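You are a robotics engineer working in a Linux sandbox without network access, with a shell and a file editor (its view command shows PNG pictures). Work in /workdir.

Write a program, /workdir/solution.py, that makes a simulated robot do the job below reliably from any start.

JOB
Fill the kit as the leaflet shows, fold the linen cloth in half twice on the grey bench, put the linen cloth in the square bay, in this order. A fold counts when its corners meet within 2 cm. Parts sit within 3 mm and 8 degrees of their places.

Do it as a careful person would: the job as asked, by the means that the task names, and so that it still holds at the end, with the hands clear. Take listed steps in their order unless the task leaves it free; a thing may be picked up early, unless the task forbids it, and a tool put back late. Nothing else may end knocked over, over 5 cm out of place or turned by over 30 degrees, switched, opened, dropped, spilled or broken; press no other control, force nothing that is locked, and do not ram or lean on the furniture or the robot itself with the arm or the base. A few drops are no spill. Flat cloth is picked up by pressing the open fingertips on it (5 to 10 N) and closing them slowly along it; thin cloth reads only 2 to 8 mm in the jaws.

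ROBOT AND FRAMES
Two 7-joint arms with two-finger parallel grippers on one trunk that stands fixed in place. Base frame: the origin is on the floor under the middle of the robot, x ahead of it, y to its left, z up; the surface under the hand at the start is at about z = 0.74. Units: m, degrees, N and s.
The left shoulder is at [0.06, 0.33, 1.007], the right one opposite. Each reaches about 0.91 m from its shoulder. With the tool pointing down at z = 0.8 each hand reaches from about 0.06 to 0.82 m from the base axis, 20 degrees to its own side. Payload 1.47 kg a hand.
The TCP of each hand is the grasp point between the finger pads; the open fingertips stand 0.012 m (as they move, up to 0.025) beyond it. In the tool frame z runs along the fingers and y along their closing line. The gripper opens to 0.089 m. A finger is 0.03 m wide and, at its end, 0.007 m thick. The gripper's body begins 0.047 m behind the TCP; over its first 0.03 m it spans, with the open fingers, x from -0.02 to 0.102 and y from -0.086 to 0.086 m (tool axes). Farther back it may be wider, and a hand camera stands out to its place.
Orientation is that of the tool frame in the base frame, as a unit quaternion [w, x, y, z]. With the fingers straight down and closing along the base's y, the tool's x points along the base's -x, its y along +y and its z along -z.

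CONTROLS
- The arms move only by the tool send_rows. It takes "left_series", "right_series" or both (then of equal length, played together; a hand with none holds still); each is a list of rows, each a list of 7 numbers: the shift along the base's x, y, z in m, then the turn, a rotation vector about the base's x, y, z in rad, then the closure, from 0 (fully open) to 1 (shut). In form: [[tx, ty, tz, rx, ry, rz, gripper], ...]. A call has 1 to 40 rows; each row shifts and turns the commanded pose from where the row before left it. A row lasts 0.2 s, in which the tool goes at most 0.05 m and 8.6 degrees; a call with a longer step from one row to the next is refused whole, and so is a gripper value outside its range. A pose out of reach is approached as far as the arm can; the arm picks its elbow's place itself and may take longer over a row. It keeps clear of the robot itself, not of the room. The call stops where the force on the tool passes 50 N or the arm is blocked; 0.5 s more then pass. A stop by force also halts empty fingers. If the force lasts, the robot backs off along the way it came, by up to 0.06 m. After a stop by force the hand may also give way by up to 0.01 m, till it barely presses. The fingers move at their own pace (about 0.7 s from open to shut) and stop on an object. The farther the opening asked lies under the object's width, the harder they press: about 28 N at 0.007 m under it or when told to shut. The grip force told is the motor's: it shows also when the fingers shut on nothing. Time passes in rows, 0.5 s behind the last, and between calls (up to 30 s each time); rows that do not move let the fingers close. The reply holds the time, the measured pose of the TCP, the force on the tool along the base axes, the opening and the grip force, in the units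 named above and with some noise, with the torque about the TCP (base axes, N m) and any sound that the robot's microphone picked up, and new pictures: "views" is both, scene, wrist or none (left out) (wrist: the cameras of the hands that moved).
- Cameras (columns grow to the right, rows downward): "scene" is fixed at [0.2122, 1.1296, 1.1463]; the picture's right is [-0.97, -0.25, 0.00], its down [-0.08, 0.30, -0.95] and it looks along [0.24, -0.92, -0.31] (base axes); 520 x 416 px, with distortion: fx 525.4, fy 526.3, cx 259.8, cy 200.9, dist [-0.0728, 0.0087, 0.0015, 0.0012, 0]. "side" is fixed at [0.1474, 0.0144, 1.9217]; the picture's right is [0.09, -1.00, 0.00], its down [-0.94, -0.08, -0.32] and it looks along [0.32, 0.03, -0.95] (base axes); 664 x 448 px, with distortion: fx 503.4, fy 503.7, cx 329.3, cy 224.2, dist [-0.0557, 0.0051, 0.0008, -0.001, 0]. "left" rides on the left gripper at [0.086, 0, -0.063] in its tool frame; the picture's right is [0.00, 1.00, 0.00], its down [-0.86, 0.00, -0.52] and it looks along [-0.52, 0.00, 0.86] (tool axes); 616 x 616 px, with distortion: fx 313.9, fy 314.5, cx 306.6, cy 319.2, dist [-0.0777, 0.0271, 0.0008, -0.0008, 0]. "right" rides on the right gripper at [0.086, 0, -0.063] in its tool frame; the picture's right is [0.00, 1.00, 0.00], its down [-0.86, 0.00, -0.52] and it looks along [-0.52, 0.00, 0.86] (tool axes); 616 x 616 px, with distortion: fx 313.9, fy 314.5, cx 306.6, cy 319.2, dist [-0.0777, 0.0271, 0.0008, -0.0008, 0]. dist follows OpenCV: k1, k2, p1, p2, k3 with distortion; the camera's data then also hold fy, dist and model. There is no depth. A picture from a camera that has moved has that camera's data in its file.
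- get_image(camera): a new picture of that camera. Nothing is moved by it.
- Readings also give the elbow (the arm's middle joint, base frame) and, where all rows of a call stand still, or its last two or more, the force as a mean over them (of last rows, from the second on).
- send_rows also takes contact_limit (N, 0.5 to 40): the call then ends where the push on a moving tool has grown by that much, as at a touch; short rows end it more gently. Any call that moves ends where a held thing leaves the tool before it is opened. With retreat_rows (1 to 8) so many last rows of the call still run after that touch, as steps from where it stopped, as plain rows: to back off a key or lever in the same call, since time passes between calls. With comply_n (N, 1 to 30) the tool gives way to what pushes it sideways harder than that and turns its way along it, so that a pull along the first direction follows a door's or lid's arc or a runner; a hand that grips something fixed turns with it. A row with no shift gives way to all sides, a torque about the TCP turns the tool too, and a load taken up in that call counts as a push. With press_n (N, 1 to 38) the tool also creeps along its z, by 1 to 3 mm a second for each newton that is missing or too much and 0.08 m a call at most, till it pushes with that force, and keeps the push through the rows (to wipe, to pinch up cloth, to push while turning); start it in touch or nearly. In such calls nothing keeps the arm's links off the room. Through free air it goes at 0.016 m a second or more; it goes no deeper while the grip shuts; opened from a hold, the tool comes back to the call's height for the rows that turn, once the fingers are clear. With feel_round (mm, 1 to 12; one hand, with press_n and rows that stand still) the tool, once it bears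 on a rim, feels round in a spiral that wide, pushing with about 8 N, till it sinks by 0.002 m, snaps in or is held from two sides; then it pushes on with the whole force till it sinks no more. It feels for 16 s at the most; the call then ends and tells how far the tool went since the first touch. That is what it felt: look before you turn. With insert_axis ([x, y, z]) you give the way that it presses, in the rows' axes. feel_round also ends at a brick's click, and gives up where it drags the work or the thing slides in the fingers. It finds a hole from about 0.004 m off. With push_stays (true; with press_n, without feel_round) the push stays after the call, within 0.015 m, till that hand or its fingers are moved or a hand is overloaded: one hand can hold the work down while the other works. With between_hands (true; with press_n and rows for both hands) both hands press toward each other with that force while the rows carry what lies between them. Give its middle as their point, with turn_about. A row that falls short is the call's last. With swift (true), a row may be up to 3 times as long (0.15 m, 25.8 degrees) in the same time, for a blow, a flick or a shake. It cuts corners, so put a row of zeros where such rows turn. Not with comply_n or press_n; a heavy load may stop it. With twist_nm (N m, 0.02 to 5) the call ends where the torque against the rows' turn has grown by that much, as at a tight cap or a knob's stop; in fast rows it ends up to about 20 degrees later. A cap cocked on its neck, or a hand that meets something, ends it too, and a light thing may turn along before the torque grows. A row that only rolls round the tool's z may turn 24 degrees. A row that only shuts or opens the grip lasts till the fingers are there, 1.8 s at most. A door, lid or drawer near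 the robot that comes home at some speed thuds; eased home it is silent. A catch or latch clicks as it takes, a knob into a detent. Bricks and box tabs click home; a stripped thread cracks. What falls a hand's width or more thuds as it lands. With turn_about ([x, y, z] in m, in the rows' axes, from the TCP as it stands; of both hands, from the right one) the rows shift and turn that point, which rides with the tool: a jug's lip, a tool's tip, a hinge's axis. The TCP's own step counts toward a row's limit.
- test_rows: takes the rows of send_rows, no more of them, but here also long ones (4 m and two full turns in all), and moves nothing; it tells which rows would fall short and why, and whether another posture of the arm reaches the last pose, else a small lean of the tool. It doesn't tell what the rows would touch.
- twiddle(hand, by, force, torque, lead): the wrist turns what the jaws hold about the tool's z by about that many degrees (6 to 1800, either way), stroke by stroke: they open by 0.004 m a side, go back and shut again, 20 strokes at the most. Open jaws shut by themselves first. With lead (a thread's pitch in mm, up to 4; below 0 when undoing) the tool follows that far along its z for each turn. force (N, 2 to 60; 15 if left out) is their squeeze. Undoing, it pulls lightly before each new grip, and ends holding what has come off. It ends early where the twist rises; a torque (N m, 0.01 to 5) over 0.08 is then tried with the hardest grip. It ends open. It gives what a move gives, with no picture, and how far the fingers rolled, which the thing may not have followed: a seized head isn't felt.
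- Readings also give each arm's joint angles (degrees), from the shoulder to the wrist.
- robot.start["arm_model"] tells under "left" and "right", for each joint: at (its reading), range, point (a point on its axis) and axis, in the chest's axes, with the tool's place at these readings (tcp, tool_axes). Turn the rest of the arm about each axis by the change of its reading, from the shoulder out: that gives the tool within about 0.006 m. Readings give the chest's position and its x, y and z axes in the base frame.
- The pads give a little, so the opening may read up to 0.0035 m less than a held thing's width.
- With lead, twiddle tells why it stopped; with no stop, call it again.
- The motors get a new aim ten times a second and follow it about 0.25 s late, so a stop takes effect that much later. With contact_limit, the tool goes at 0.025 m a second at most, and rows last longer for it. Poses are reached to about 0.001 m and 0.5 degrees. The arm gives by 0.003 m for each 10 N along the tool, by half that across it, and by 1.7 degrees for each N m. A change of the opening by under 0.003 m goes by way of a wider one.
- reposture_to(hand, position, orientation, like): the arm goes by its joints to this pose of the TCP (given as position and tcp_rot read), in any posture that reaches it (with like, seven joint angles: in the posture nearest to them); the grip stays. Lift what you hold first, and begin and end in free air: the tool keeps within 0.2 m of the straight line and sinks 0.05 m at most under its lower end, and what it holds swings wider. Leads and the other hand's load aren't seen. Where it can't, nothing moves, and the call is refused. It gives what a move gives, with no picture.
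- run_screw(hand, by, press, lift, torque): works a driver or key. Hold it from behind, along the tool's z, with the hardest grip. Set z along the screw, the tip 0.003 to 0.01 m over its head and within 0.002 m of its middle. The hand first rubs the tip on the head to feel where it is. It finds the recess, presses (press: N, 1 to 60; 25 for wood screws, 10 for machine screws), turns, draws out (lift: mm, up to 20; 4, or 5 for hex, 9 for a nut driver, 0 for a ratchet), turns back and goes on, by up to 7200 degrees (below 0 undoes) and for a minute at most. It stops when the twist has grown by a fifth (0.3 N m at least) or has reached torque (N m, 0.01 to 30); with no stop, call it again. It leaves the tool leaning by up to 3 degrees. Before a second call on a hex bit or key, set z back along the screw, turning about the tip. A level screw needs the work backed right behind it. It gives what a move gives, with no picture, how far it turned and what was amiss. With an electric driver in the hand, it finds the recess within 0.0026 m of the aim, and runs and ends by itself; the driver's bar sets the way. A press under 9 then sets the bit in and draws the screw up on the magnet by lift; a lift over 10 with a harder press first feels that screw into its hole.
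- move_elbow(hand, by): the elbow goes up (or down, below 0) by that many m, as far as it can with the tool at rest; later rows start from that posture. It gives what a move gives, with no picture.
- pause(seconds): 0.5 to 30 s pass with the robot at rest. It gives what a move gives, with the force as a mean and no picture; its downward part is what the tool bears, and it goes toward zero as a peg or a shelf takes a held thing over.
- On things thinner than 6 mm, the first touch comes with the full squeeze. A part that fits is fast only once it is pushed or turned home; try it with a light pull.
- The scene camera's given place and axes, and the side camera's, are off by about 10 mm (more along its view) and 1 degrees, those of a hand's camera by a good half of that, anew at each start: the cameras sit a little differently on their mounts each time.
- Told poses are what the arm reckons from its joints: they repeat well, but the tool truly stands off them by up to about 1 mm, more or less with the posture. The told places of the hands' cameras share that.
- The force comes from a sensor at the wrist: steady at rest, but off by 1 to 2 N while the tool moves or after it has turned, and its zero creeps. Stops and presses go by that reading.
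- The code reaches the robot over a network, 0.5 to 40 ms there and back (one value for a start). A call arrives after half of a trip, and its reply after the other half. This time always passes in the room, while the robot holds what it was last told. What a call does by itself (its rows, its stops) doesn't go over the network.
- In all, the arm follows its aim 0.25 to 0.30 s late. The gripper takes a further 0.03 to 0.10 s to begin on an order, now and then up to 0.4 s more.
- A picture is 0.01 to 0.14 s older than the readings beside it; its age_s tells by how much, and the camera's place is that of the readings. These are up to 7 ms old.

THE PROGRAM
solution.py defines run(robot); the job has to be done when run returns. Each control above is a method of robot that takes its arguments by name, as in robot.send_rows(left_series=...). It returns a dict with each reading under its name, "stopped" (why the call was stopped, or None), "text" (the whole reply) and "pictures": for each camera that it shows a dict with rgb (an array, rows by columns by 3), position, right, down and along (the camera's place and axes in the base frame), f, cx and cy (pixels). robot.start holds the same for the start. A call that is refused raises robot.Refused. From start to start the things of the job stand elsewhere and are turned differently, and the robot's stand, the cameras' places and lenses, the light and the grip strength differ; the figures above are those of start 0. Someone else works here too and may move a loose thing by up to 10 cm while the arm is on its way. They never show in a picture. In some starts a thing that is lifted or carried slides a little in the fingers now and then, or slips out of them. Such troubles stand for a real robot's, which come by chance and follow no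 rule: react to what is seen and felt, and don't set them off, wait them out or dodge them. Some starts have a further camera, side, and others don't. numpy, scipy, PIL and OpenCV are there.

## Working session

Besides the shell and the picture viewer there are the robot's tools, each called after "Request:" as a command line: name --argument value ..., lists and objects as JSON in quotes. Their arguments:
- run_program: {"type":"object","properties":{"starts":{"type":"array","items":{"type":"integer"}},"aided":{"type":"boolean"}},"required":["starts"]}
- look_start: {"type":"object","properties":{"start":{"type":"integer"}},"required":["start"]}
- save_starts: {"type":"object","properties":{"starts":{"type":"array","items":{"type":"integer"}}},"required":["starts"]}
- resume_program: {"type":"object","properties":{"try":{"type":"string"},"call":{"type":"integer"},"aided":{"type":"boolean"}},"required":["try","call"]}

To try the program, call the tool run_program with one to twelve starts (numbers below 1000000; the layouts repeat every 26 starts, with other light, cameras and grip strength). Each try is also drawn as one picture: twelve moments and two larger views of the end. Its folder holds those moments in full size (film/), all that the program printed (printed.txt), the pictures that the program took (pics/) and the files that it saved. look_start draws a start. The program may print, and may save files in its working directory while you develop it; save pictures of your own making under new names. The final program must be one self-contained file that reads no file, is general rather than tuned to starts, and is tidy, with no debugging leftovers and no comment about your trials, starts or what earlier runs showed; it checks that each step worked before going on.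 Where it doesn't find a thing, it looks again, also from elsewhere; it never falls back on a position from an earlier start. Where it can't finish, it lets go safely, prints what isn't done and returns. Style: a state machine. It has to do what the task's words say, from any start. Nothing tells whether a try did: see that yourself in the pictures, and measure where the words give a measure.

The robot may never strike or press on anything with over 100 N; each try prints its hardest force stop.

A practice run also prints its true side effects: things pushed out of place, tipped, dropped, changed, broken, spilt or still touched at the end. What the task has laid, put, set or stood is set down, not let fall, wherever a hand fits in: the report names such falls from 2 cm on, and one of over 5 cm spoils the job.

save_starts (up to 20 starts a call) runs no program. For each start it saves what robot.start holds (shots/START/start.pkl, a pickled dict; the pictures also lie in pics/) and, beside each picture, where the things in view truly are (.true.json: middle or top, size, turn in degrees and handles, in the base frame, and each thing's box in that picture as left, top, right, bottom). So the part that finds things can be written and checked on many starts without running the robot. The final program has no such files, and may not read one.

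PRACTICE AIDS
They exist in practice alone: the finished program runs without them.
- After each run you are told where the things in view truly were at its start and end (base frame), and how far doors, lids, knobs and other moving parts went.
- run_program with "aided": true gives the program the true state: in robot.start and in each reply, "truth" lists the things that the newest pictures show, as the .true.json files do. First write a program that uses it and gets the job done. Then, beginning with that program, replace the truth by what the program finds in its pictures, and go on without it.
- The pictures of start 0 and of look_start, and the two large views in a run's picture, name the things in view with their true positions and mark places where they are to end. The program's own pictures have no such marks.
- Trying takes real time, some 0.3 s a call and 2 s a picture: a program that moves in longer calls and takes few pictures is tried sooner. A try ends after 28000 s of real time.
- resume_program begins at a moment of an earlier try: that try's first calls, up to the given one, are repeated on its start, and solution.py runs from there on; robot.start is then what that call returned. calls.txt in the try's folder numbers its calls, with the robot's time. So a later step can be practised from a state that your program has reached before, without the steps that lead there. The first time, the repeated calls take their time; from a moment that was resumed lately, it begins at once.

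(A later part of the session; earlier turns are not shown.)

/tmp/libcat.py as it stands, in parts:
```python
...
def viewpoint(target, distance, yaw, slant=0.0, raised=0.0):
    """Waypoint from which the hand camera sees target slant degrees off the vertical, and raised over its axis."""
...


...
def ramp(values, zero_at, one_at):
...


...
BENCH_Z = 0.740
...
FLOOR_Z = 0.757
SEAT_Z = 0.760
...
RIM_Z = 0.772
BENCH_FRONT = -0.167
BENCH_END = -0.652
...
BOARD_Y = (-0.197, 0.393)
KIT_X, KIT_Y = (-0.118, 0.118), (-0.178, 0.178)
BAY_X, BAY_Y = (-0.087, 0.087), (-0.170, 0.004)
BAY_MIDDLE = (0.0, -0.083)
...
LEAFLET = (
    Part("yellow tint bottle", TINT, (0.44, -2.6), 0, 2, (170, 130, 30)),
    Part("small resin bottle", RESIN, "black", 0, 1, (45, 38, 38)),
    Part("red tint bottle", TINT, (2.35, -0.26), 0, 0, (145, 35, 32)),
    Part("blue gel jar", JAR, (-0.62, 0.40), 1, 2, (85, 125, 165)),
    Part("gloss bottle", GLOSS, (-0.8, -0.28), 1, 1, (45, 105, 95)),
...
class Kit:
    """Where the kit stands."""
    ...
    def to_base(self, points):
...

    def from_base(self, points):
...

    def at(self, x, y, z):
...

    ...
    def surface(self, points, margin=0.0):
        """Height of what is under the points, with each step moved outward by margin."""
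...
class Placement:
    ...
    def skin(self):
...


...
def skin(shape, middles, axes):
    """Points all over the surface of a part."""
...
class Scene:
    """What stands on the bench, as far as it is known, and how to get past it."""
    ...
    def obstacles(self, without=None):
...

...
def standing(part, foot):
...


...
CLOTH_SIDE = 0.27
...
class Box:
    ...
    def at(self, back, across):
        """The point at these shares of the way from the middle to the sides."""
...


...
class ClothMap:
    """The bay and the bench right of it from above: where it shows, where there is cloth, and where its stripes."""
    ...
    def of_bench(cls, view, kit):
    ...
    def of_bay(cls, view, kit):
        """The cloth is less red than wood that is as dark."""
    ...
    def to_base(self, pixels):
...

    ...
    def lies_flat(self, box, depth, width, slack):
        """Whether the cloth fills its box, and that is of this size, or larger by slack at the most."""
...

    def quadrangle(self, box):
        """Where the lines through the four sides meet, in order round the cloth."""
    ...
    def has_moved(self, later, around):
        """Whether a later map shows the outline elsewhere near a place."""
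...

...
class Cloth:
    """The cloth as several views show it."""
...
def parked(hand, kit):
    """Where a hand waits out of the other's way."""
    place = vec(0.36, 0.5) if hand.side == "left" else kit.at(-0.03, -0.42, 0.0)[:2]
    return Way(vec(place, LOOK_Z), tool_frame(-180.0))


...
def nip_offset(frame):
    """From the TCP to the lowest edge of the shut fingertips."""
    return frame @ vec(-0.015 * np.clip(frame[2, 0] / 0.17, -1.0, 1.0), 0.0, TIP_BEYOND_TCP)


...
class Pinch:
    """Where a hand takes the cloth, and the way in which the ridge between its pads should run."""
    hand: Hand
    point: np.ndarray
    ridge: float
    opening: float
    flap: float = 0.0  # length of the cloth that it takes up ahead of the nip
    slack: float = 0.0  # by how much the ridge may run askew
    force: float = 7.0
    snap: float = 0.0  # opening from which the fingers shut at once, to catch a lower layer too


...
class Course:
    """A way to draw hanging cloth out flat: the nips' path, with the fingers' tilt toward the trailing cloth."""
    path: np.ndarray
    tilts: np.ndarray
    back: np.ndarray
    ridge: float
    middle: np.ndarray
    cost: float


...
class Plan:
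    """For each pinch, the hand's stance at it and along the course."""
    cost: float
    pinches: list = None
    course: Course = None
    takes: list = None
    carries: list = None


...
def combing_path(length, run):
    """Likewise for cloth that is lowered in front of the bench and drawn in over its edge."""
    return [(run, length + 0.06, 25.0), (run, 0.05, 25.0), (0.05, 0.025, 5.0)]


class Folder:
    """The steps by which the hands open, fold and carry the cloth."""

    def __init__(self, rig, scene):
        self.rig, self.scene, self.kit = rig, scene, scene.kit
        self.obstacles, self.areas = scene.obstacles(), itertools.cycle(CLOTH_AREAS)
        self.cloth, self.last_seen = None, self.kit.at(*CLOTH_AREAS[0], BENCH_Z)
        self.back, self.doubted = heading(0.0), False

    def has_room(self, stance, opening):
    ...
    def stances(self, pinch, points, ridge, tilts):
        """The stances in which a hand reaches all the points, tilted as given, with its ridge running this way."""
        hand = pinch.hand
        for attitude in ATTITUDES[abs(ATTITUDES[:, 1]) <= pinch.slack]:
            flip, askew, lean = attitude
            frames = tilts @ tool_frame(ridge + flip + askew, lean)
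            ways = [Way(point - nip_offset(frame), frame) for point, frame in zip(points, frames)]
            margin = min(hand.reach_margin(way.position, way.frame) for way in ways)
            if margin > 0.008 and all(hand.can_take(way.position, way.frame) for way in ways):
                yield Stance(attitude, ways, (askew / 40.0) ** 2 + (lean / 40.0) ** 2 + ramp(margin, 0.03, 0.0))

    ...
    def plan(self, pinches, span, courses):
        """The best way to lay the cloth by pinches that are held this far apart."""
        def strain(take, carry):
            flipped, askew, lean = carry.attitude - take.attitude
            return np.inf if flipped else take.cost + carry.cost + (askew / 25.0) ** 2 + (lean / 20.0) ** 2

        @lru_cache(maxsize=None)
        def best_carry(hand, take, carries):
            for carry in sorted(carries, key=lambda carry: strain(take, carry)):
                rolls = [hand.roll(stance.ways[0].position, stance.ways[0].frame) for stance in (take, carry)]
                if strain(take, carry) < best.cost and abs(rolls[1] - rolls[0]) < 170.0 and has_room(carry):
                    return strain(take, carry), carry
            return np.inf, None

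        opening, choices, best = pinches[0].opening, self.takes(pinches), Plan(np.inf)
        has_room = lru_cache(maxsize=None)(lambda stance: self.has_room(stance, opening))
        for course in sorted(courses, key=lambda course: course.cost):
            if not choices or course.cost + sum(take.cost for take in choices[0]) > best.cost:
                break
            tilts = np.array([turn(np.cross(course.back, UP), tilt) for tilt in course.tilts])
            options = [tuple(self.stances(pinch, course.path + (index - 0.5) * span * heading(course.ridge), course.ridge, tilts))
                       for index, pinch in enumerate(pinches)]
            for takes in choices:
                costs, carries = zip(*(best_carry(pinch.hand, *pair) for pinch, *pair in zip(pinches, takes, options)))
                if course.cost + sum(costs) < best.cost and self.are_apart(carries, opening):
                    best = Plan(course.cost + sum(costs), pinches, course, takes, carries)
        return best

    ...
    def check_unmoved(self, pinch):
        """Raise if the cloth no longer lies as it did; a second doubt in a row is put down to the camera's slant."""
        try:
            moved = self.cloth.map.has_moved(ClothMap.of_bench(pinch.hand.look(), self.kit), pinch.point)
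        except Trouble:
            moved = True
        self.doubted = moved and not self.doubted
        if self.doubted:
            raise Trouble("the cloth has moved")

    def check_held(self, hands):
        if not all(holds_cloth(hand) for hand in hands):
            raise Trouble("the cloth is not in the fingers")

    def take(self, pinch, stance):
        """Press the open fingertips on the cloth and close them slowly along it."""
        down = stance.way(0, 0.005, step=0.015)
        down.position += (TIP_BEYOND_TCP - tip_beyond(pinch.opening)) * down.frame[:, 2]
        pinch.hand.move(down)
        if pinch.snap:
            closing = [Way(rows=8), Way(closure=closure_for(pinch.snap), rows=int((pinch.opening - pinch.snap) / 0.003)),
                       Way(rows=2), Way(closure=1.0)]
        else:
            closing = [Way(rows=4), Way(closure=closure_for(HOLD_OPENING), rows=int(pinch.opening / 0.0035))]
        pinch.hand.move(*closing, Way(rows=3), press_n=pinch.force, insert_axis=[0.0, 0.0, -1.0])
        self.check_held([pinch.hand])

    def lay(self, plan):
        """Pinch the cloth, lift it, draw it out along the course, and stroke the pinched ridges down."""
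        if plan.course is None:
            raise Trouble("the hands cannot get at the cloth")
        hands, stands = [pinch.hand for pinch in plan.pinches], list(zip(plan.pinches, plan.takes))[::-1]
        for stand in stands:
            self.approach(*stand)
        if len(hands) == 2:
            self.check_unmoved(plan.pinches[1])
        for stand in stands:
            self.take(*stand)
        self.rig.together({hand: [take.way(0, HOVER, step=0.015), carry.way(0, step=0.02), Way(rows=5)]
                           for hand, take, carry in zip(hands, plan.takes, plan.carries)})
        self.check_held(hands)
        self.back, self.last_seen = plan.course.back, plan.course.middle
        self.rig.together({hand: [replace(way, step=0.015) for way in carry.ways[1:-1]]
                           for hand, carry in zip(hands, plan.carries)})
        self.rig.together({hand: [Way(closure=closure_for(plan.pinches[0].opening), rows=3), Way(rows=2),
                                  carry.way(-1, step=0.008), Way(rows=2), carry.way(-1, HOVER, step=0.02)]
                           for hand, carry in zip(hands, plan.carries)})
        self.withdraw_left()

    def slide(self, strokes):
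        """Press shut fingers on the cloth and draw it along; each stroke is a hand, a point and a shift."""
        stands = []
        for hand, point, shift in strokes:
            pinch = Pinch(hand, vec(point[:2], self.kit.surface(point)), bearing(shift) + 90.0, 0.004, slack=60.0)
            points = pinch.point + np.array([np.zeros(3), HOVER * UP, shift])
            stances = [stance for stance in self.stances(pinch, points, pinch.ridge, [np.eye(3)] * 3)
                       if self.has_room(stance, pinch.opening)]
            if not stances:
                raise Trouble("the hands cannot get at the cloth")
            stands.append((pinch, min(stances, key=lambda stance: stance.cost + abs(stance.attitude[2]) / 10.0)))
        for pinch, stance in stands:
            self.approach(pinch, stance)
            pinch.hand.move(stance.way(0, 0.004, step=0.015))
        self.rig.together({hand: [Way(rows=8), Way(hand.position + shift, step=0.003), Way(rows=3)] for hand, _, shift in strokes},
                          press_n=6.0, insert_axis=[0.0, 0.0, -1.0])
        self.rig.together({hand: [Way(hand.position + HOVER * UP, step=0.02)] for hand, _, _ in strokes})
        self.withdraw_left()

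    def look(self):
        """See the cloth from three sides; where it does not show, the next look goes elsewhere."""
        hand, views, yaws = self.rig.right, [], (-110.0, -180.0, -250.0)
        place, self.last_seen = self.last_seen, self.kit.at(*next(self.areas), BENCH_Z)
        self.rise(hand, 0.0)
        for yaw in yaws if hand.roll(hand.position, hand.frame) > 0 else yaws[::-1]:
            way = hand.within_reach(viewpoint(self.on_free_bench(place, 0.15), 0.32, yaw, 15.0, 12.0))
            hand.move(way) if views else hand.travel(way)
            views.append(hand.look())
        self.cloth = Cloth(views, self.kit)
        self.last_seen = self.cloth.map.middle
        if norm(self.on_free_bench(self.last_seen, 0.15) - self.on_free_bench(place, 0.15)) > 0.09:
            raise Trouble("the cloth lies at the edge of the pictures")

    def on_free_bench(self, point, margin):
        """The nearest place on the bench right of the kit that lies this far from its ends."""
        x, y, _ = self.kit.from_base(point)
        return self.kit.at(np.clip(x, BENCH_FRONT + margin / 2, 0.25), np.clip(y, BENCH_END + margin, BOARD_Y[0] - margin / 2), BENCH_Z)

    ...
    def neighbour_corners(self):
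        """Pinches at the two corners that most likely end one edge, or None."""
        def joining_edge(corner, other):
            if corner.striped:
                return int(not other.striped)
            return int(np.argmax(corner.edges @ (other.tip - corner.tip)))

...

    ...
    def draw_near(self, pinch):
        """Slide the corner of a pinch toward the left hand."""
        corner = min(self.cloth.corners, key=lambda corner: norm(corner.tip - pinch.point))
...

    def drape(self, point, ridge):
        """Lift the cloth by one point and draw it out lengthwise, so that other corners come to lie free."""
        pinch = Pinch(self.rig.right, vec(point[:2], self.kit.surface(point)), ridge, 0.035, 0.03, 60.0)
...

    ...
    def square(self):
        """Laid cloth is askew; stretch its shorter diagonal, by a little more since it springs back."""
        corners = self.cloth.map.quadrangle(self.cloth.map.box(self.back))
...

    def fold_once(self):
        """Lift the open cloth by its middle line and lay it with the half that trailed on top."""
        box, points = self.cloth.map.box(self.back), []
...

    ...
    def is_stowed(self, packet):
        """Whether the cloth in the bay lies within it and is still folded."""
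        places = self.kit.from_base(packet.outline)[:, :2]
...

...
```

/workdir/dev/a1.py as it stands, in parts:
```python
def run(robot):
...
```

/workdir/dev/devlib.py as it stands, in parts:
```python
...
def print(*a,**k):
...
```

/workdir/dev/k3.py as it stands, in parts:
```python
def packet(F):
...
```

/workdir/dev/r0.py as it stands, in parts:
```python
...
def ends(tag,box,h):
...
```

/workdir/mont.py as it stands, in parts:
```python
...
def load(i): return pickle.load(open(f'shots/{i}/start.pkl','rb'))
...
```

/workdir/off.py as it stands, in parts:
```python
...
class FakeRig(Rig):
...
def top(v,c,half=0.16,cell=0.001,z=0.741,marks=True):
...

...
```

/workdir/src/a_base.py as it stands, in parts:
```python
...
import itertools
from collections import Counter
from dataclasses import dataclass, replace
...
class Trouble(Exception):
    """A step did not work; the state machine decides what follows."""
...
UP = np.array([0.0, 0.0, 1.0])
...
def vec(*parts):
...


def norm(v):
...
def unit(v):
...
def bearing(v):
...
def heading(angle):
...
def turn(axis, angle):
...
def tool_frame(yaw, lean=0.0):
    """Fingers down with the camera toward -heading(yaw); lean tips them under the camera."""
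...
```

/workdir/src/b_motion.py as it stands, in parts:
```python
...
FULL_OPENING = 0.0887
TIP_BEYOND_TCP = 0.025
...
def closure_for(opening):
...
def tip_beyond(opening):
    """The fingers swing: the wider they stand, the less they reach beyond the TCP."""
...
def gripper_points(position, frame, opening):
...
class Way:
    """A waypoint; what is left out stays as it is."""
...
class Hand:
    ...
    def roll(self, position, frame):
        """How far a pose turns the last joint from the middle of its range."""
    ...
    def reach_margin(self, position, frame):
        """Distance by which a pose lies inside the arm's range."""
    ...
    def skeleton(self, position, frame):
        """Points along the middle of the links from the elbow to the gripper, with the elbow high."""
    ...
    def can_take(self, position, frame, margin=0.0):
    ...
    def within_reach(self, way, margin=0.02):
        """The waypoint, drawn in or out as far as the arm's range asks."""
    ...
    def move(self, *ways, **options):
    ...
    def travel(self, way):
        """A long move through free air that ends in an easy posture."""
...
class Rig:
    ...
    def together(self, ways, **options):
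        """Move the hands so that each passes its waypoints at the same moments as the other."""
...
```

```bash
cd /workdir && cat > src/i_folder.py <<'E'
# --------------------------------------------------------------------------
# Handling the cloth
# --------------------------------------------------------------------------

HOLD_OPENING = 0.001
HOVER = 0.08
LOOK_Z = 1.06
FREE_Z = 0.92
TRUNK_FRONT = 0.2
LEFT_STANDBY = (0.36, 0.2)
ATTITUDES = np.array(list(itertools.product((0, 180), range(-60, 61, 15), (0, 15, 30, 42, -15))))
CLOTH_AREAS = ((0.05, -0.38), (0.2, -0.3), (0.2, -0.5), (-0.05, -0.5), (-0.05, -0.28))
DOWNWARD = [0.0, 0.0, -1.0]

# Paths of the nip: distances short of the end, heights, and tilts of the fingers toward the trailing cloth.
FOLD_PATH = ((0.23, 0.16, 35), (0.21, 0.11, 35), (0.158, 0.072, 35), (0.105, 0.051, 35), (0.053, 0.03, 35), (0.0, 0.012, 35))
BAY_PATH = ((0.2, 0.22, 0), (0.2, 0.17, 10), (0.15, 0.13, 25), (0.09, 0.08, 25), (0.04, 0.04, 25), (0.0, 0.012, 25))
FOLD_END = (0.0, -0.30)
TOP_HALF_SHORTER = 0.004
STOW_INSET = 0.03


def parked(hand, kit):
    """Where a hand waits out of the other's way."""
    place = vec(0.36, 0.5) if hand.side == "left" else kit.at(-0.03, -0.42, 0.0)[:2]
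    return Way(vec(place, LOOK_Z), tool_frame(-180.0))


def holds_cloth(hand):
    return hand.closure > 0.98 and max(0.0006, 0.0003 + FULL_OPENING * (1.0 - hand.closure)) < hand.opening < 0.02


def nip_offset(frame):
    """From the TCP to the lowest edge of the shut fingertips."""
    return frame @ vec(-0.015 * np.clip(frame[2, 0] / 0.17, -1.0, 1.0), 0.0, TIP_BEYOND_TCP)


@dataclass
class Pinch:
    """Where a hand takes the cloth, and the way in which the ridge between its pads should run."""
    hand: Hand
    point: np.ndarray
    ridge: float
    opening: float
    flap: float = 0.0  # length of the cloth that it takes up ahead of the nip
    slack: float = 0.0  # by how much the ridge may run askew
    force: float = 7.0
    shift: object = 0.0  # how far the hand goes along the bench from there


@dataclass
class Course:
    """A way to draw hanging cloth out flat: the nips' path, with the fingers' tilt toward the trailing cloth."""
    path: np.ndarray
    tilts: np.ndarray
    back: np.ndarray
    ridge: float
    middle: np.ndarray
    opening: float
    cost: float = 0.0


@dataclass(eq=False)
class Stance:
    """An attitude of a hand (its flip, how far it stands askew, its lean), and its waypoints at a row of places."""
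    hand: Hand
    attitude: np.ndarray
    ways: list
    cost: float

    def way(self, index, lift=0.0, **options):
        return Way(self.ways[index].position + lift * UP, self.ways[index].frame, **options)

    @cached_property
    def skeletons(self):
        return np.array([self.hand.skeleton(way.position, way.frame) for way in (self.ways[0], self.ways[-1])])


@dataclass
class Plan:
    """For each pinch, the hand's stance at it and along the course."""
    cost: float
    pinches: list = None
    course: Course = None
    takes: list = None
    carries: list = None


def crowding(stances):
    """What speaks against the arms standing so at one time."""
    gap = min((norm(one.skeletons[:, None] - other.skeletons[:, :, None]).min()
               for one, other in itertools.combinations(stances, 2)), default=1.0)
    return np.inf if gap < 0.12 else 3.0 * ramp(gap, 0.18, 0.12)


def trailing_path(length, run):
    """The path by which cloth that hangs this long is laid and dragged taut."""
    shares = np.array([1.0, 0.75, 0.5, 0.25, 0.1])
    return [(run + 0.02, length + 0.04, 40.0), *zip(run * shares, length * shares ** 0.8, 40.0 * shares)]


def combing_path(length, run):
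    """Likewise for cloth that is lowered in front of the bench and drawn in over its edge."""
    return [(run, length + 0.06, 25.0), (run, 0.05, 25.0), (0.05, 0.025, 5.0)]


class Planner:
    """Finds how the hands can stand at the cloth and carry it."""

    def __init__(self, scene):
        self.scene, self.kit, self.obstacles = scene, scene.kit, scene.obstacles()

    def has_room(self, stance, opening):
        gaps = np.array([self.scene.gaps(way.position, way.frame, opening, self.obstacles) for way in stance.ways])
        return np.all(gaps > (0.015, -0.003))

    def are_apart(self, stances, opening):
        """Whether grippers that stand so keep clear of each other."""
        return all(self.scene.gaps(one.position, one.frame, opening, gripper_points(other.position, other.frame, opening))[0] > 0.015
                   for one, other in itertools.permutations([stance.ways[0] for stance in stances], 2))

    def course(self, end, yaw, side, path, opening, depth, cost=0.0):
        """A course in the kit's frame; seen from the left hand toward the right one, the cloth trails left (1) or right (-1)."""
        path, back = np.array(path, float), side * heading(yaw + self.kit.yaw)
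        end = self.kit.to_base(end)
        return Course(end + path[:, :2] @ np.array([back, UP]), path[:, 2], back, yaw + self.kit.yaw - 90.0,
                      end + depth / 2 * back, opening, cost)

    def courses(self, depth, width, pinch, best_side=0):
        """Ways to lay cloth of this size on the bench, each with a last stroke over the pinched flap."""
        length, finish = depth - pinch.flap, [(0.015, 0.01, 0.0), (0.0, 0.003, 0.0), (-pinch.opening, 0.0, 0.0)]
        for yaw, (ahead, aside, awkward), side in itertools.product(
                (0, 12, 24, 36), ((0.022, 0.025, 0.0), (0.07, 0.025, 0.5), (0.12, 0.025, 1.0), (0.008, 0.01, 2.0)), (1, -1)):
            half = abs(turn(UP, yaw)) @ vec(depth, width, 0.0) / 2
            middle = vec(BENCH_FRONT + ahead + half[0], BOARD_Y[0] - aside - half[1], BENCH_Z)
            end = middle + (pinch.flap - depth / 2) * side * heading(yaw)
            starts = [(trailing_path(length, length + trail), 0.5 + (0.15 - trail) / 0.04) for trail in (0.15, 0.11, 0.07)]
            if side < 0:
                to_edge = (2 * half[0] + ahead + 0.03) / heading(yaw)[0] - pinch.flap
                starts = [(combing_path(length, to_edge), 0.0), *starts[1:]]
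            for start, cost in starts:
                cost += yaw / 24.0 + awkward + 4.0 * (side == -best_side)
                course = self.course(end, yaw, side, start + finish, pinch.opening, length - pinch.flap, cost)
                if course.path[:, 0].min() - abs(course.back[1]) * width / 2 > TRUNK_FRONT:
                    yield course

    def stances(self, pinch, points, ridge, tilts):
        """The stances in which a hand reaches all the points, tilted as given, with its ridge running this way."""
        hand = pinch.hand
        for attitude in ATTITUDES[abs(ATTITUDES[:, 1]) <= pinch.slack]:
            flip, askew, lean = attitude
            frames = tilts @ tool_frame(ridge + flip + askew, lean)
            ways = [Way(point - nip_offset(frame), frame) for point, frame in zip(points, frames)]
            margin = min(hand.reach_margin(way.position, way.frame) for way in ways)
            if margin > 0.008 and all(hand.can_take(way.position, way.frame) for way in ways):
                yield Stance(hand, attitude, ways, (askew / 40.0) ** 2 + (lean / 40.0) ** 2 + ramp(margin, 0.03, 0.0))

    def takes(self, pinches):
        """The best ways for the hands to stand at their pinches at one time with their costs, a few for each way to face."""
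        options = [[stance for stance in self.stances(pinch, (pinch.point, pinch.point + HOVER * UP, pinch.point + pinch.shift),
                                                      pinch.ridge, [np.eye(3)] * 3)
                    if self.has_room(stance, pinch.opening)] for pinch in pinches]
        pairings = [(sum(stance.cost for stance in stances) + crowding(stances), stances) for stances in itertools.product(*options)]
        chosen, counts = [], Counter()
        for cost, stances in sorted(pairings, key=lambda pairing: pairing[0]):
            flips = tuple(stance.attitude[0] for stance in stances)
            if cost < np.inf and counts[flips] < 15 and self.are_apart(stances, pinches[0].opening):
                counts[flips] += 1
                chosen.append((cost, stances))
        return chosen

    def plan(self, pinches, span, courses):
        """The best way to lay the cloth by pinches that are held this far apart."""
        def strain(take, carry):
            flipped, askew, lean = carry.attitude - take.attitude
            return np.inf if flipped else carry.cost + (askew / 25.0) ** 2 + (lean / 20.0) ** 2

        @lru_cache(maxsize=None)
        def best_carry(take, carries, opening):
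            for carry in sorted(carries, key=lambda carry: strain(take, carry)):
                rolls = [take.hand.roll(stance.ways[0].position, stance.ways[0].frame) for stance in (take, carry)]
                if strain(take, carry) < best.cost and abs(rolls[1] - rolls[0]) < 170.0 and has_room(carry, opening):
                    return strain(take, carry), carry
            return np.inf, None

        choices, best, has_room = self.takes(pinches), Plan(np.inf), lru_cache(maxsize=None)(self.has_room)
        for course in sorted(courses, key=lambda course: course.cost):
            if not choices or course.cost + choices[0][0] > best.cost:
                break
            tilts = np.array([turn(np.cross(course.back, UP), tilt) for tilt in course.tilts])
            options = [tuple(self.stances(pinch, course.path + (index - 0.5) * span * heading(course.ridge), course.ridge, tilts))
                       for index, pinch in enumerate(pinches)]
            for cost, takes in choices:
                costs, carries = zip(*(best_carry(*pair, course.opening) for pair in zip(takes, options)))
                cost += course.cost + sum(costs)
                if cost < best.cost and crowding(carries) < np.inf and self.are_apart(carries, course.opening):
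                    best = Plan(cost, pinches, course, takes, carries)
        return best


class Folder:
    """The steps by which the hands open, fold and carry the cloth."""

    def __init__(self, rig, scene):
        self.rig, self.kit, self.planner = rig, scene.kit, Planner(scene)
        self.cloth, self.areas = None, itertools.cycle(CLOTH_AREAS)
        self.last_seen = self.kit.at(*next(self.areas), BENCH_Z)
        self.back, self.spine, self.doubted = heading(0.0), heading(0.0), False

    # ---- Moves

    def hands_at_work(self):
        left, right = self.rig.left, self.rig.right
        return [left, right] if self.kit.from_base(left.position)[1] < KIT_Y[1] else [right]

    def rise(self, hand, closure=None):
        hand.move(Way(vec(hand.position[:2], max(hand.position[2], FREE_Z)), closure=closure))

    def approach(self, pinches, stances):
        """Bring the fingers over their pinches; the left arm, which may reach under the right one, is never the higher."""
        for pinch, stance in zip(pinches[::-1], stances[::-1]):
            hand = pinch.hand
            self.rise(hand, closure_for(pinch.opening))
            high = hand.within_reach(stance.way(0, FREE_Z - stance.ways[0].position[2]), 0.008)
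            if hand is self.rig.right:
                hand.travel(high)
            else:
                hand.travel(Way(vec(LEFT_STANDBY, LOOK_Z), tool_frame(-200.0)))
                hand.move(high)
        self.rig.together({stance.hand: [stance.way(0, HOVER)] for stance in stances})

    def withdraw_left(self):
        left, right = self.rig.left, self.rig.right
        if left in self.hands_at_work():
            homeward = 0.04 * heading(bearing(left.shoulder - left.position))
            with suppress(Trouble):
                self.rig.together({left: [Way(left.position + 0.04 * UP + homeward)], right: [Way(right.position + 0.06 * UP)]})
            left.travel(Way(vec(LEFT_STANDBY, LOOK_Z), tool_frame(-200.0)))
        if norm(left.position - parked(left, self.kit).position) > 0.02:
            left.move(parked(left, self.kit))

    def check_unmoved(self, pinch):
        """Raise if the cloth no longer lies as it did; a second doubt in a row is put down to the camera's slant."""
        try:
            moved = self.cloth.map.has_moved(ClothMap.of_bench(pinch.hand.look(), self.kit), pinch.point)
        except Trouble:
            moved = True
        self.doubted = moved and not self.doubted
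        if self.doubted:
            raise Trouble("the cloth has moved")

    def check_held(self, pinches):
        if not all(holds_cloth(pinch.hand) for pinch in pinches):
            raise Trouble("the cloth is not in the fingers")

    def press(self, pinches, stances, *ways):
        """Set the open fingertips on the cloth, and keep them pressed on it through the waypoints."""
        downs = {}
        for pinch, stance in zip(pinches, stances):
            down = stance.way(0, 0.005, step=0.015)
            down.position += (TIP_BEYOND_TCP - tip_beyond(pinch.opening)) * down.frame[:, 2]
            downs[pinch.hand] = [down]
        self.rig.together(downs)
        self.rig.together({pinch.hand: ways for pinch in pinches}, press_n=pinches[0].force, insert_axis=DOWNWARD)

    def reach_for(self, plan):
        if plan.course is None:
            raise Trouble("the hands cannot get at the cloth")
        self.approach(plan.pinches, plan.takes)
        self.check_unmoved(plan.pinches[-1])

    def pinch(self, plan):
        """Press the open fingertips on the cloth and close them slowly along it."""
        closing = Way(closure=closure_for(HOLD_OPENING), rows=int(plan.pinches[0].opening / 0.0035))
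        self.press(plan.pinches, plan.takes, Way(rows=6), closing, Way(rows=3))

    def gather(self, plan):
        """Pinch two layers: two wide strokes heap up both, and the fingers shut before the lower one creeps out."""
        hand, opening = plan.pinches[0].hand, plan.pinches[0].opening
        self.press(plan.pinches, plan.takes, Way(rows=8), Way(closure=closure_for(0.04), rows=16), Way(rows=2))
        hand.move(Way(hand.position + 0.012 * UP, rows=2), Way(closure=closure_for(opening), rows=4))
        self.press(plan.pinches, plan.takes, Way(rows=8), Way(closure=closure_for(0.03), rows=19), Way(rows=2),
                   Way(closure=1.0), Way(rows=3))

    def carry(self, plan, last=None):
        """Lift what is pinched and draw it out along the course."""
        self.check_held(plan.pinches)
        self.rig.together({take.hand: [take.way(0, HOVER, step=0.015), carry.way(0, step=0.02), Way(rows=5)]
                           for take, carry in zip(plan.takes, plan.carries)})
        self.check_held(plan.pinches)
        self.back, self.last_seen = plan.course.back, plan.course.middle
        self.rig.together({carry.hand: [replace(way, step=0.015) for way in carry.ways[1:last]] for carry in plan.carries})

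    def lay(self, plan):
        """Pinch the cloth, draw it out, and stroke the pinched ridges down."""
        self.reach_for(plan)
        self.pinch(plan)
        self.carry(plan, -1)
        self.rig.together({carry.hand: [Way(closure=closure_for(plan.course.opening), rows=3), Way(rows=2),
                                        carry.way(-1, step=0.008), Way(rows=2), carry.way(-1, HOVER, step=0.02)]
                           for carry in plan.carries})
        self.withdraw_left()

    def slip_off(self, plan):
        """Open the slanting fingers and draw them back from the cloth."""
        hand = plan.pinches[0].hand
        clear = hand.position - 0.065 * hand.frame[:, 2]
        hand.move(Way(closure=closure_for(plan.course.opening), rows=6), Way(rows=2), Way(clear, step=0.008), Way(clear + 0.05 * UP))

    def slide(self, strokes):
        """Press shut fingers on the cloth and draw it along; each stroke is a hand, a point and a shift."""
        pinches = [Pinch(hand, self.on_surface(point), bearing(shift) + 90.0, 0.004, slack=60.0, shift=shift)
                   for hand, point, shift in strokes]
        choices = self.planner.takes(pinches)
        if not choices:
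            raise Trouble("the hands cannot get at the cloth")
        stances = choices[0][1]
        self.approach(pinches, stances)
        self.rig.together({stance.hand: [stance.way(0, 0.004, step=0.015)] for stance in stances})
        self.rig.together({hand: [Way(rows=8), Way(hand.position + shift, step=0.003), Way(rows=3)] for hand, _, shift in strokes},
                          press_n=6.0, insert_axis=DOWNWARD)
        self.rig.together({hand: [Way(hand.position + HOVER * UP, step=0.02)] for hand, _, _ in strokes})
        self.withdraw_left()

    def let_go(self):
        """Lower the cloth to the bench if it hangs, open the fingers and lift the hands clear."""
        hands = self.hands_at_work()
        middle = np.mean([hand.position for hand in hands], 0)
        if any(holds_cloth(hand) for hand in hands) and middle[2] > RIM_Z + 0.03:
            self.last_seen = self.on_free_bench(middle, 0.16)
            across = (self.last_seen - middle) * (1, 1, 0)
            for shift in (across, (BENCH_Z + 0.06 - middle[2]) * UP):
                with suppress(Trouble):
                    self.rig.together({hand: [Way(hand.position + shift, step=0.01)] for hand in hands}, contact_limit=8.0)
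        self.rig.together({hand: [Way(closure=min(hand.closure, closure_for(0.035)), rows=3), Way(rows=2)] for hand in hands})
        lift = max(0.0, FREE_Z - 0.04 - min(hand.position[2] for hand in hands))
        with suppress(Trouble):
            self.rig.together({hand: [Way(hand.position + lift * UP, step=0.02)] for hand in hands})
        self.withdraw_left()

    # ---- Looks

    def on_surface(self, point, thickness=0.0):
        return vec(point[:2], self.kit.surface(point) + thickness)

    def on_free_bench(self, point, margin):
        """The nearest place on the bench right of the kit that lies this far from its ends."""
        x, y, _ = self.kit.from_base(point)
        return self.kit.at(np.clip(x, BENCH_FRONT + margin / 2, 0.25), np.clip(y, BENCH_END + margin, BOARD_Y[0] - margin / 2), BENCH_Z)

    def look(self):
        """See the cloth from three sides; where it does not show, the next look goes elsewhere."""
        hand, views, yaws = self.rig.right, [], (-110.0, -180.0, -250.0)
        place, self.last_seen = self.last_seen, self.kit.at(*next(self.areas), BENCH_Z)
        self.rise(hand, 0.0)
        for yaw in yaws if hand.roll(hand.position, hand.frame) > 0 else yaws[::-1]:
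            hand.travel(hand.within_reach(viewpoint(self.on_free_bench(place, 0.15), 0.32, yaw, 15.0, 12.0)))
            views.append(hand.look())
        self.cloth = Cloth(views, self.kit)
        self.last_seen = self.cloth.map.middle
        if norm(self.on_free_bench(self.last_seen, 0.15) - self.on_free_bench(place, 0.15)) > 0.09:
            raise Trouble("the cloth lies at the edge of the pictures")

    @property
    def box(self):
        return self.cloth.map.box(self.back)

    def is_open(self):
        return self.cloth.map.lies_flat(self.box, CLOTH_SIDE, CLOTH_SIDE, 0.03)

    def is_folded_once(self):
        return self.cloth.map.lies_flat(self.box, CLOTH_SIDE / 2, CLOTH_SIDE, (0.016, 0.024))

    def is_folded_twice(self):
        return self.cloth.map.lies_flat(self.box, CLOTH_SIDE / 2, CLOTH_SIDE / 2, 0.03)

    def look_into_bay(self):
        hand = self.rig.right
        self.rise(hand, 0.0)
        hand.travel(hand.within_reach(viewpoint(self.kit.at(*BAY_MIDDLE, FLOOR_Z), 0.25, -150.0, 10.0, 12.0)))
        return ClothMap.of_bay(hand.look(), self.kit)

    def is_stowed(self, packet):
        """Whether the cloth in the bay lies within it and is still folded."""
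        places = self.kit.from_base(packet.outline)[:, :2]
        inside = np.all(abs(places - BAY_MIDDLE) < BAY_X[1] + 0.008)
        return inside and packet.lies_flat(packet.box(heading(self.kit.yaw)), CLOTH_SIDE / 2, CLOTH_SIDE / 2, 0.03)

    # ---- Opening

    def corner_pinch(self, hand, corner, edge, sign):
        along, across = corner.edges[edge], corner.edges[1 - edge]
        return Pinch(hand, self.on_surface(corner.tip + 0.017 * along + 0.014 * across), bearing(sign * along), 0.035, 0.03, 45.0)

    def neighbour_corners(self):
        """Pinches at the two corners that most likely end one edge, or None."""
        def joining_edge(corner, other):
            if corner.striped:
                return int(not other.striped)
            return int(np.argmax(corner.edges @ (other.tip - corner.tip)))

        best, least = None, 0.12
        for pair in itertools.combinations(self.cloth.corners[:6], 2):
            merit = np.prod([corner.score if corner.striped else 0.55 * corner.score ** 3 for corner in pair])
            if merit > least and 0.09 < norm(pair[0].tip - pair[1].tip) < CLOTH_SIDE + 0.015:
                best, least = sorted(pair, key=lambda corner: norm(corner.tip - self.rig.left.shoulder)), merit
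        return best and [self.corner_pinch(self.rig.left, best[0], joining_edge(*best), 1),
                         self.corner_pinch(self.rig.right, best[1], joining_edge(*best[::-1]), -1)]

    def plan_opening(self, pinches):
        return self.planner.plan(pinches, 0.23, self.planner.courses(CLOTH_SIDE, CLOTH_SIDE, pinches[0]))

    def draw_near(self, pinch):
        """Slide the corner of a pinch toward the left hand."""
        corner = min(self.cloth.corners, key=lambda corner: norm(corner.tip - pinch.point))
        point = corner.tip + 0.035 * corner.inward
        toward = self.kit.at(BENCH_FRONT + 0.06, BOARD_Y[0] - 0.06, BENCH_Z) - vec(point[:2], BENCH_Z)
        self.slide([(self.rig.right, point, min(0.06, norm(toward)) * unit(toward))])

    def drape(self, point, ridge):
        """Lift the cloth by one point and draw it out lengthwise, so that other corners come to lie free."""
        pinch = Pinch(self.rig.right, self.on_surface(point), ridge, 0.035, 0.03, 60.0)
        courses = list(self.planner.courses(1.38 * CLOTH_SIDE, CLOTH_SIDE, pinch))
        self.lay(min((self.planner.plan([replace(pinch, ridge=ridge + flip)], 0.0, courses) for flip in (0.0, 180.0)),
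                     key=lambda plan: plan.cost))

    def drape_by_corner(self):
        """Drape the cloth by a clear-cut corner that lies far from its middle or, if it lies slim, far from its long axis."""
        cloth, box = self.cloth, self.box
        weights = np.array([box.back * (box.depth < 2.2 * box.width), box.across * (box.width < 2.2 * box.depth)])
        corner = max(cloth.corners, key=lambda corner: corner.score * norm(weights @ (corner.tip - box.middle)) ** 2, default=None)
        if corner is None:
            self.drape(cloth.map.middle, 0.0)
        else:
            self.drape(corner.tip + 0.022 * corner.inward, bearing(corner.inward) + 90.0)

    # ---- Folding

    def square(self):
        """Laid cloth is askew; stretch its shorter diagonal, by a little more since it springs back."""
        corners = self.cloth.map.quadrangle(self.box)
        short, long = sorted((corners[0::2], corners[1::2]), key=lambda ends: norm(ends[0] - ends[1]))
        stretch = min(0.04, (norm(long[0] - long[1]) - norm(short[0] - short[1])) / np.sqrt(2.0) + 0.015)
        left, right = sorted(short, key=lambda corner: norm(corner - self.rig.left.shoulder))
        self.slide([(hand, corner - 0.05 * outward, stretch / 2 * outward) for hand, corner, outward in
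                    ((self.rig.left, left, unit(left - right)), (self.rig.right, right, unit(right - left)))])

    def fold_once(self):
        """Lift the open cloth by its middle line and lay it with the half that trailed on top."""
        box, points = self.box, []
        for end in (-1.0, 1.0):
            local = (self.cloth.map.outline - box.at(0.0, end)) @ np.array([box.back, end * box.across]).T
            back = np.median(local[(local[:, 0] > 0.05) & (abs(local[:, 1] + 0.03) < 0.015), 0]) - CLOTH_SIDE / 2
            across = np.median(local[(abs(local[:, 0] - back) < 0.02) & (local[:, 1] > -0.05), 1]) - 0.012
            points.append(box.at(0.0, end) + back * box.back + across * end * box.across)
        left, right = sorted(points, key=lambda point: norm(point - self.rig.left.shoulder))
        pinches = [Pinch(hand, point, bearing(right - left), 0.04, 0.02) for hand, point in ((self.rig.left, left), (self.rig.right, right))]
        side = int(np.sign(np.cross(right - left, box.back)[2]))
        self.lay(self.planner.plan(pinches, norm(right - left), self.planner.courses(CLOTH_SIDE / 2, CLOTH_SIDE, pinches[0], side)))

    def fold_twice(self):
        """Lift both layers by their middle and lay them with the right half on top."""
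        box = self.box
        along = box.across * -np.sign(box.across[1])
        pinch = Pinch(self.rig.right, box.middle + TOP_HALF_SHORTER * along, bearing(along) - 90.0, 0.088, force=9.0)
        course = self.planner.course(vec(FOLD_END, BENCH_Z), -90.0, 1, FOLD_PATH, 0.035, CLOTH_SIDE / 3)
        plan = self.planner.plan([pinch], 0.0, [course])
        self.spine = turn(UP, course.ridge - pinch.ridge) @ -box.back
        self.reach_for(plan)
        self.gather(plan)
        self.carry(plan)
        self.slip_off(plan)

    def stow(self):
        """Lift the folded cloth by the corner where its creases meet, and draw it into the bay."""
        box = self.box
        side = np.sign(self.spine @ box.across)
        inward = unit(box.back - side * box.across)
        pinch = Pinch(self.rig.right, self.on_surface(box.at(-1.0, side) + STOW_INSET * inward, 0.01), bearing(inward) - 90.0, 0.04, force=8.0)
        end = vec(BAY_MIDDLE, FLOOR_Z) - (0.087 - STOW_INSET) * heading(-45.0)
        plan = self.planner.plan([pinch], 0.0, [self.planner.course(end, -45.0, 1, BAY_PATH, 0.03, 0.0)])
        self.reach_for(plan)
        self.pinch(plan)
        self.carry(plan)
        self.slip_off(plan)


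E
sed -i 's/^from collections import Counter$/from collections import Counter\nfrom contextlib import suppress/' src/a_base.py
cat > /tmp/t1.py <<'E'
from off import *
import time
S=pickle.load(open('shots/0/start.pkl','rb')) if os.path.exists('shots/0/start.pkl') else None
L=pickle.load(open('layouts.pkl','rb'))
seen=set()
for k in range(26):
    K=tuple(L[k]['class kit']['centre'][:2])
    if K in seen: continue
    seen.add(K)
    rig=FakeRig(dict(S)); kit=Kit(np.array(K),0.0); sc=Scene(rig,kit)
    for p in LEAFLET: sc.placements[p]=standing(p,kit.at(*p.pocket,SEAT_Z))
    P=Planner(sc); out=[]
    d=lambda s:','.join(map(str,s.attitude.tolist()))
    def show(p): return 'NONE' if p.course is None else f"{p.cost:.1f}/b{bearing(p.course.back):.0f}n{len(p.course.path)} "+' '.join(d(a)+'>'+d(b) for a,b in zip(p.takes,p.carries))
    t=time.time()
    pin=[Pinch(rig.left,kit.at(-0.08,-0.26,BENCH_Z),-90,0.035,0.03,45),Pinch(rig.right,kit.at(-0.06,-0.45,BENCH_Z),-90,0.035,0.03,45)]
    out.append('open '+show(P.plan(pin,0.23,P.courses(.27,.27,pin[0]))))
    pin=Pinch(rig.right,kit.at(0,-0.35,BENCH_Z),0,0.035,0.03,60); out.append('drape '+show(P.plan([pin],0,list(P.courses(1.38*.27,.27,pin)))))
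    pin=Pinch(rig.right,kit.at(-0.07,-0.36,BENCH_Z),-180,0.088); out.append('f2 '+show(P.plan([pin],0,[P.course(vec(FOLD_END,BENCH_Z),-90,1,FOLD_PATH,0.035,0.09)])))
    for side in (1,-1):
        inward=unit(vec(-side,-1,0)); pin=Pinch(rig.right,kit.at(0.05*side,-0.28,0.75),bearing(inward)-90,0.04)
        end = vec(BAY_MIDDLE, FLOOR_Z) - (0.087 - STOW_INSET) * heading(-45.0)
        out.append('stow '+show(P.plan([pin],0,[P.course(end,-45,1,BAY_PATH,0.03,0)])))
    print(k,K,' | '.join(out),f'{time.time()-t:.1f}s')
E
./py /tmp/t1.py
```

```text
0 (0.512, 0.077) open 1.4/b-180n6 180,0,30>180,0,30 0,0,0>0,0,0 | drape 0.0/b-180n6 180,0,0>180,0,0 | f2 0.0/b-90n6 0,0,0>0,0,0 | stow 1.1/b-45n6 0,0,30>0,0,30 | stow 1.1/b-45n6 0,0,30>0,0,30 2.3s
1 (0.462, 0.127) open 0.3/b-180n6 0,0,0>0,0,0 0,0,0>0,0,0 | drape 0.0/b-180n6 180,0,0>180,0,0 | f2 0.0/b-90n6 0,0,0>0,0,0 | stow 1.1/b-45n6 0,0,30>0,0,30 | stow 1.1/b-45n6 0,0,30>0,0,30 1.4s
2 (0.362, 0.077) open 2.4/b12n9 180,0,0>180,0,0 180,15,-15>180,30,-15 | drape 1.8/b24n9 180,0,-15>180,0,-15 | f2 0.3/b-90n6 0,0,-15>0,0,-15 | stow 1.1/b-45n6 0,0,30>0,0,30 | stow 2.8/b-45n6 0,0,0>0,0,30 3.6s
3 (0.412, -0.023) open 1.1/b-180n6 180,0,30>180,0,30 0,0,0>0,0,0 | drape 0.0/b-180n6 180,0,0>180,0,0 | f2 0.0/b-90n6 0,0,0>0,0,0 | stow 1.1/b-45n6 0,0,30>0,0,30 | stow 1.5/b-45n6 0,0,15>0,0,30 1.3s
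5 (0.462, 0.177) open 0.0/b-180n6 0,0,0>0,0,0 0,0,0>0,0,0 | drape 0.0/b-180n6 0,0,0>0,0,0 | f2 0.0/b-90n6 0,0,0>0,0,0 | stow 1.1/b-45n6 0,0,30>0,0,30 | stow 1.1/b-45n6 0,0,30>0,0,30 1.6s
6 (0.512, 0.027) open 2.2/b-180n6 180,0,30>180,15,30 0,0,0>0,0,0 | drape 0.0/b-180n6 180,0,0>180,0,0 | f2 0.0/b-90n6 0,0,0>0,0,0 | stow 1.1/b-45n6 0,0,30>0,0,30 | stow 1.1/b-45n6 0,0,30>0,0,30 4.9s
7 (0.512, 0.127) open 0.8/b-180n6 0,0,-15>0,0,-15 0,0,0>0,0,0 | drape 0.2/b-180n6 180,0,0>180,0,0 | f2 0.0/b-90n6 0,0,0>0,0,0 | stow 1.1/b-45n6 0,0,30>0,0,30 | stow 1.1/b-45n6 0,0,30>0,0,30 1.4s
8 (0.462, 0.027) open 1.1/b-180n6 180,0,30>180,0,30 0,0,0>0,0,0 | drape 0.0/b-180n6 180,0,0>180,0,0 | f2 0.0/b-90n6 0,0,0>0,0,0 | stow 1.1/b-45n6 0,0,30>0,0,30 | stow 1.1/b-45n6 0,0,30>0,0,30 1.7s
9 (0.562, 0.027) open 3.3/b-168n6 180,15,30>180,15,42 0,0,0>0,0,0 | drape 2.2/b-180n6 0,-30,30>0,-30,30 | f2 0.0/b-90n6 0,0,0>0,0,0 | stow 1.1/b-45n6 0,0,30>0,0,30 | stow 1.1/b-45n6 0,0,30>0,0,30 8.0s
10 (0.462, 0.077) open 0.5/b-180n6 0,0,-15>0,0,-15 0,0,0>0,0,0 | drape 0.0/b-180n6 180,0,0>180,0,0 | f2 0.0/b-90n6 0,0,0>0,0,0 | stow 1.1/b-45n6 0,0,30>0,0,30 | stow 1.1/b-45n6 0,0,30>0,0,30 1.5s
13 (0.512, 0.177) open 0.3/b-180n6 0,0,-15>0,0,-15 0,0,0>0,0,0 | drape 0.5/b-180n6 180,0,-15>180,0,-15 | f2 0.0/b-90n6 0,0,0>0,0,0 | stow 1.1/b-45n6 0,0,30>0,0,30 | stow 1.1/b-45n6 0,0,30>0,0,30 1.5s
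15 (0.412, 0.077) open 0.2/b-180n6 0,0,0>0,0,0 0,0,0>0,0,0 | drape 0.0/b-180n6 180,0,0>180,0,0 | f2 0.0/b-90n6 0,0,0>0,0,0 | stow 1.1/b-45n6 0,0,30>0,0,30 | stow 1.3/b-45n6 0,0,15>0,0,30 1.4s
16 (0.512, -0.023) open 3.0/b-180n6 180,15,30>180,15,42 0,0,0>0,0,0 | drape 0.0/b-180n6 180,0,0>180,0,0 | f2 0.0/b-90n6 0,0,0>0,0,0 | stow 1.1/b-45n6 0,0,30>0,0,30 | stow 1.1/b-45n6 0,0,30>0,0,30 5.8s
17 (0.562, 0.127) open 1.8/b-180n6 180,0,30>180,15,30 0,0,0>0,0,0 | drape 2.0/b-180n6 0,-15,30>0,-15,30 | f2 0.0/b-90n6 0,0,0>0,0,0 | stow 1.1/b-45n6 0,0,30>0,0,30 | stow 1.1/b-45n6 0,0,30>0,0,30 3.5s
20 (0.562, 0.077) open 2.6/b-180n6 180,0,30>180,15,42 0,0,0>0,0,0 | drape 2.1/b-180n6 180,-15,-15>180,-30,-15 | f2 0.0/b-90n6 0,0,0>0,0,0 | stow 1.1/b-45n6 0,0,30>0,0,30 | stow 1.1/b-45n6 0,0,30>0,0,30 6.7s
22 (0.512, -0.073) open 5.5/b-168n6 180,15,30>180,15,42 0,0,0>0,0,0 | drape 0.2/b-180n6 180,0,0>180,0,0 | f2 0.0/b-90n6 0,0,0>0,0,0 | stow 1.1/b-45n6 0,0,30>0,0,30 | stow 1.1/b-45n6 0,0,30>0,0,30 11.6s
```

```bash
cd /workdir && cat > /tmp/t2.py <<'E'
from off import *
S=pickle.load(open('shots/0/start.pkl','rb'))
rig=FakeRig(dict(S)); kit=Kit(np.array([0.512,0.077]),0.0); sc=Scene(rig,kit)
for p in LEAFLET: sc.placements[p]=standing(p,kit.at(*p.pocket,SEAT_Z))
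end=kit.to_base(vec(BAY_MIDDLE, FLOOR_Z) - (0.087 - STOW_INSET) * heading(-45.0)); back=heading(-45)
for tilt in (0,10,15,20,25,35):
  o=[]
  for lean in (0,15):
    f=turn(np.cross(back,UP),tilt)@tool_frame(-135,lean); pos=end+0.012*UP-nip_offset(f)
    g={p.name[:7]:round(sc.gaps(pos,f,0.03,sc.placements[p].skin())[0]*1000) for p in LEAFLET}
    o.append(({k:v for k,v in g.items() if v<25},round(sc.gaps(pos,f,0.03,sc.fixtures)[1]*1000)))
  print(tilt,o)
E
./py /tmp/t2.py
```

```text
0 [({}, 13), ({}, 12)]
10 [({}, 9), ({'green g': 24}, 9)]
15 [({'ring mo': 21}, 7), ({'green g': 24}, 7)]
20 [({'ring mo': 15}, 5), ({'green g': 24, 'ring mo': 20}, 5)]
25 [({'ring mo': 10}, 3), ({'green g': 24, 'ring mo': 14}, 3)]
35 [({'ring mo': 0}, 0), ({'green g': 24, 'ring mo': 0}, -1)]
```

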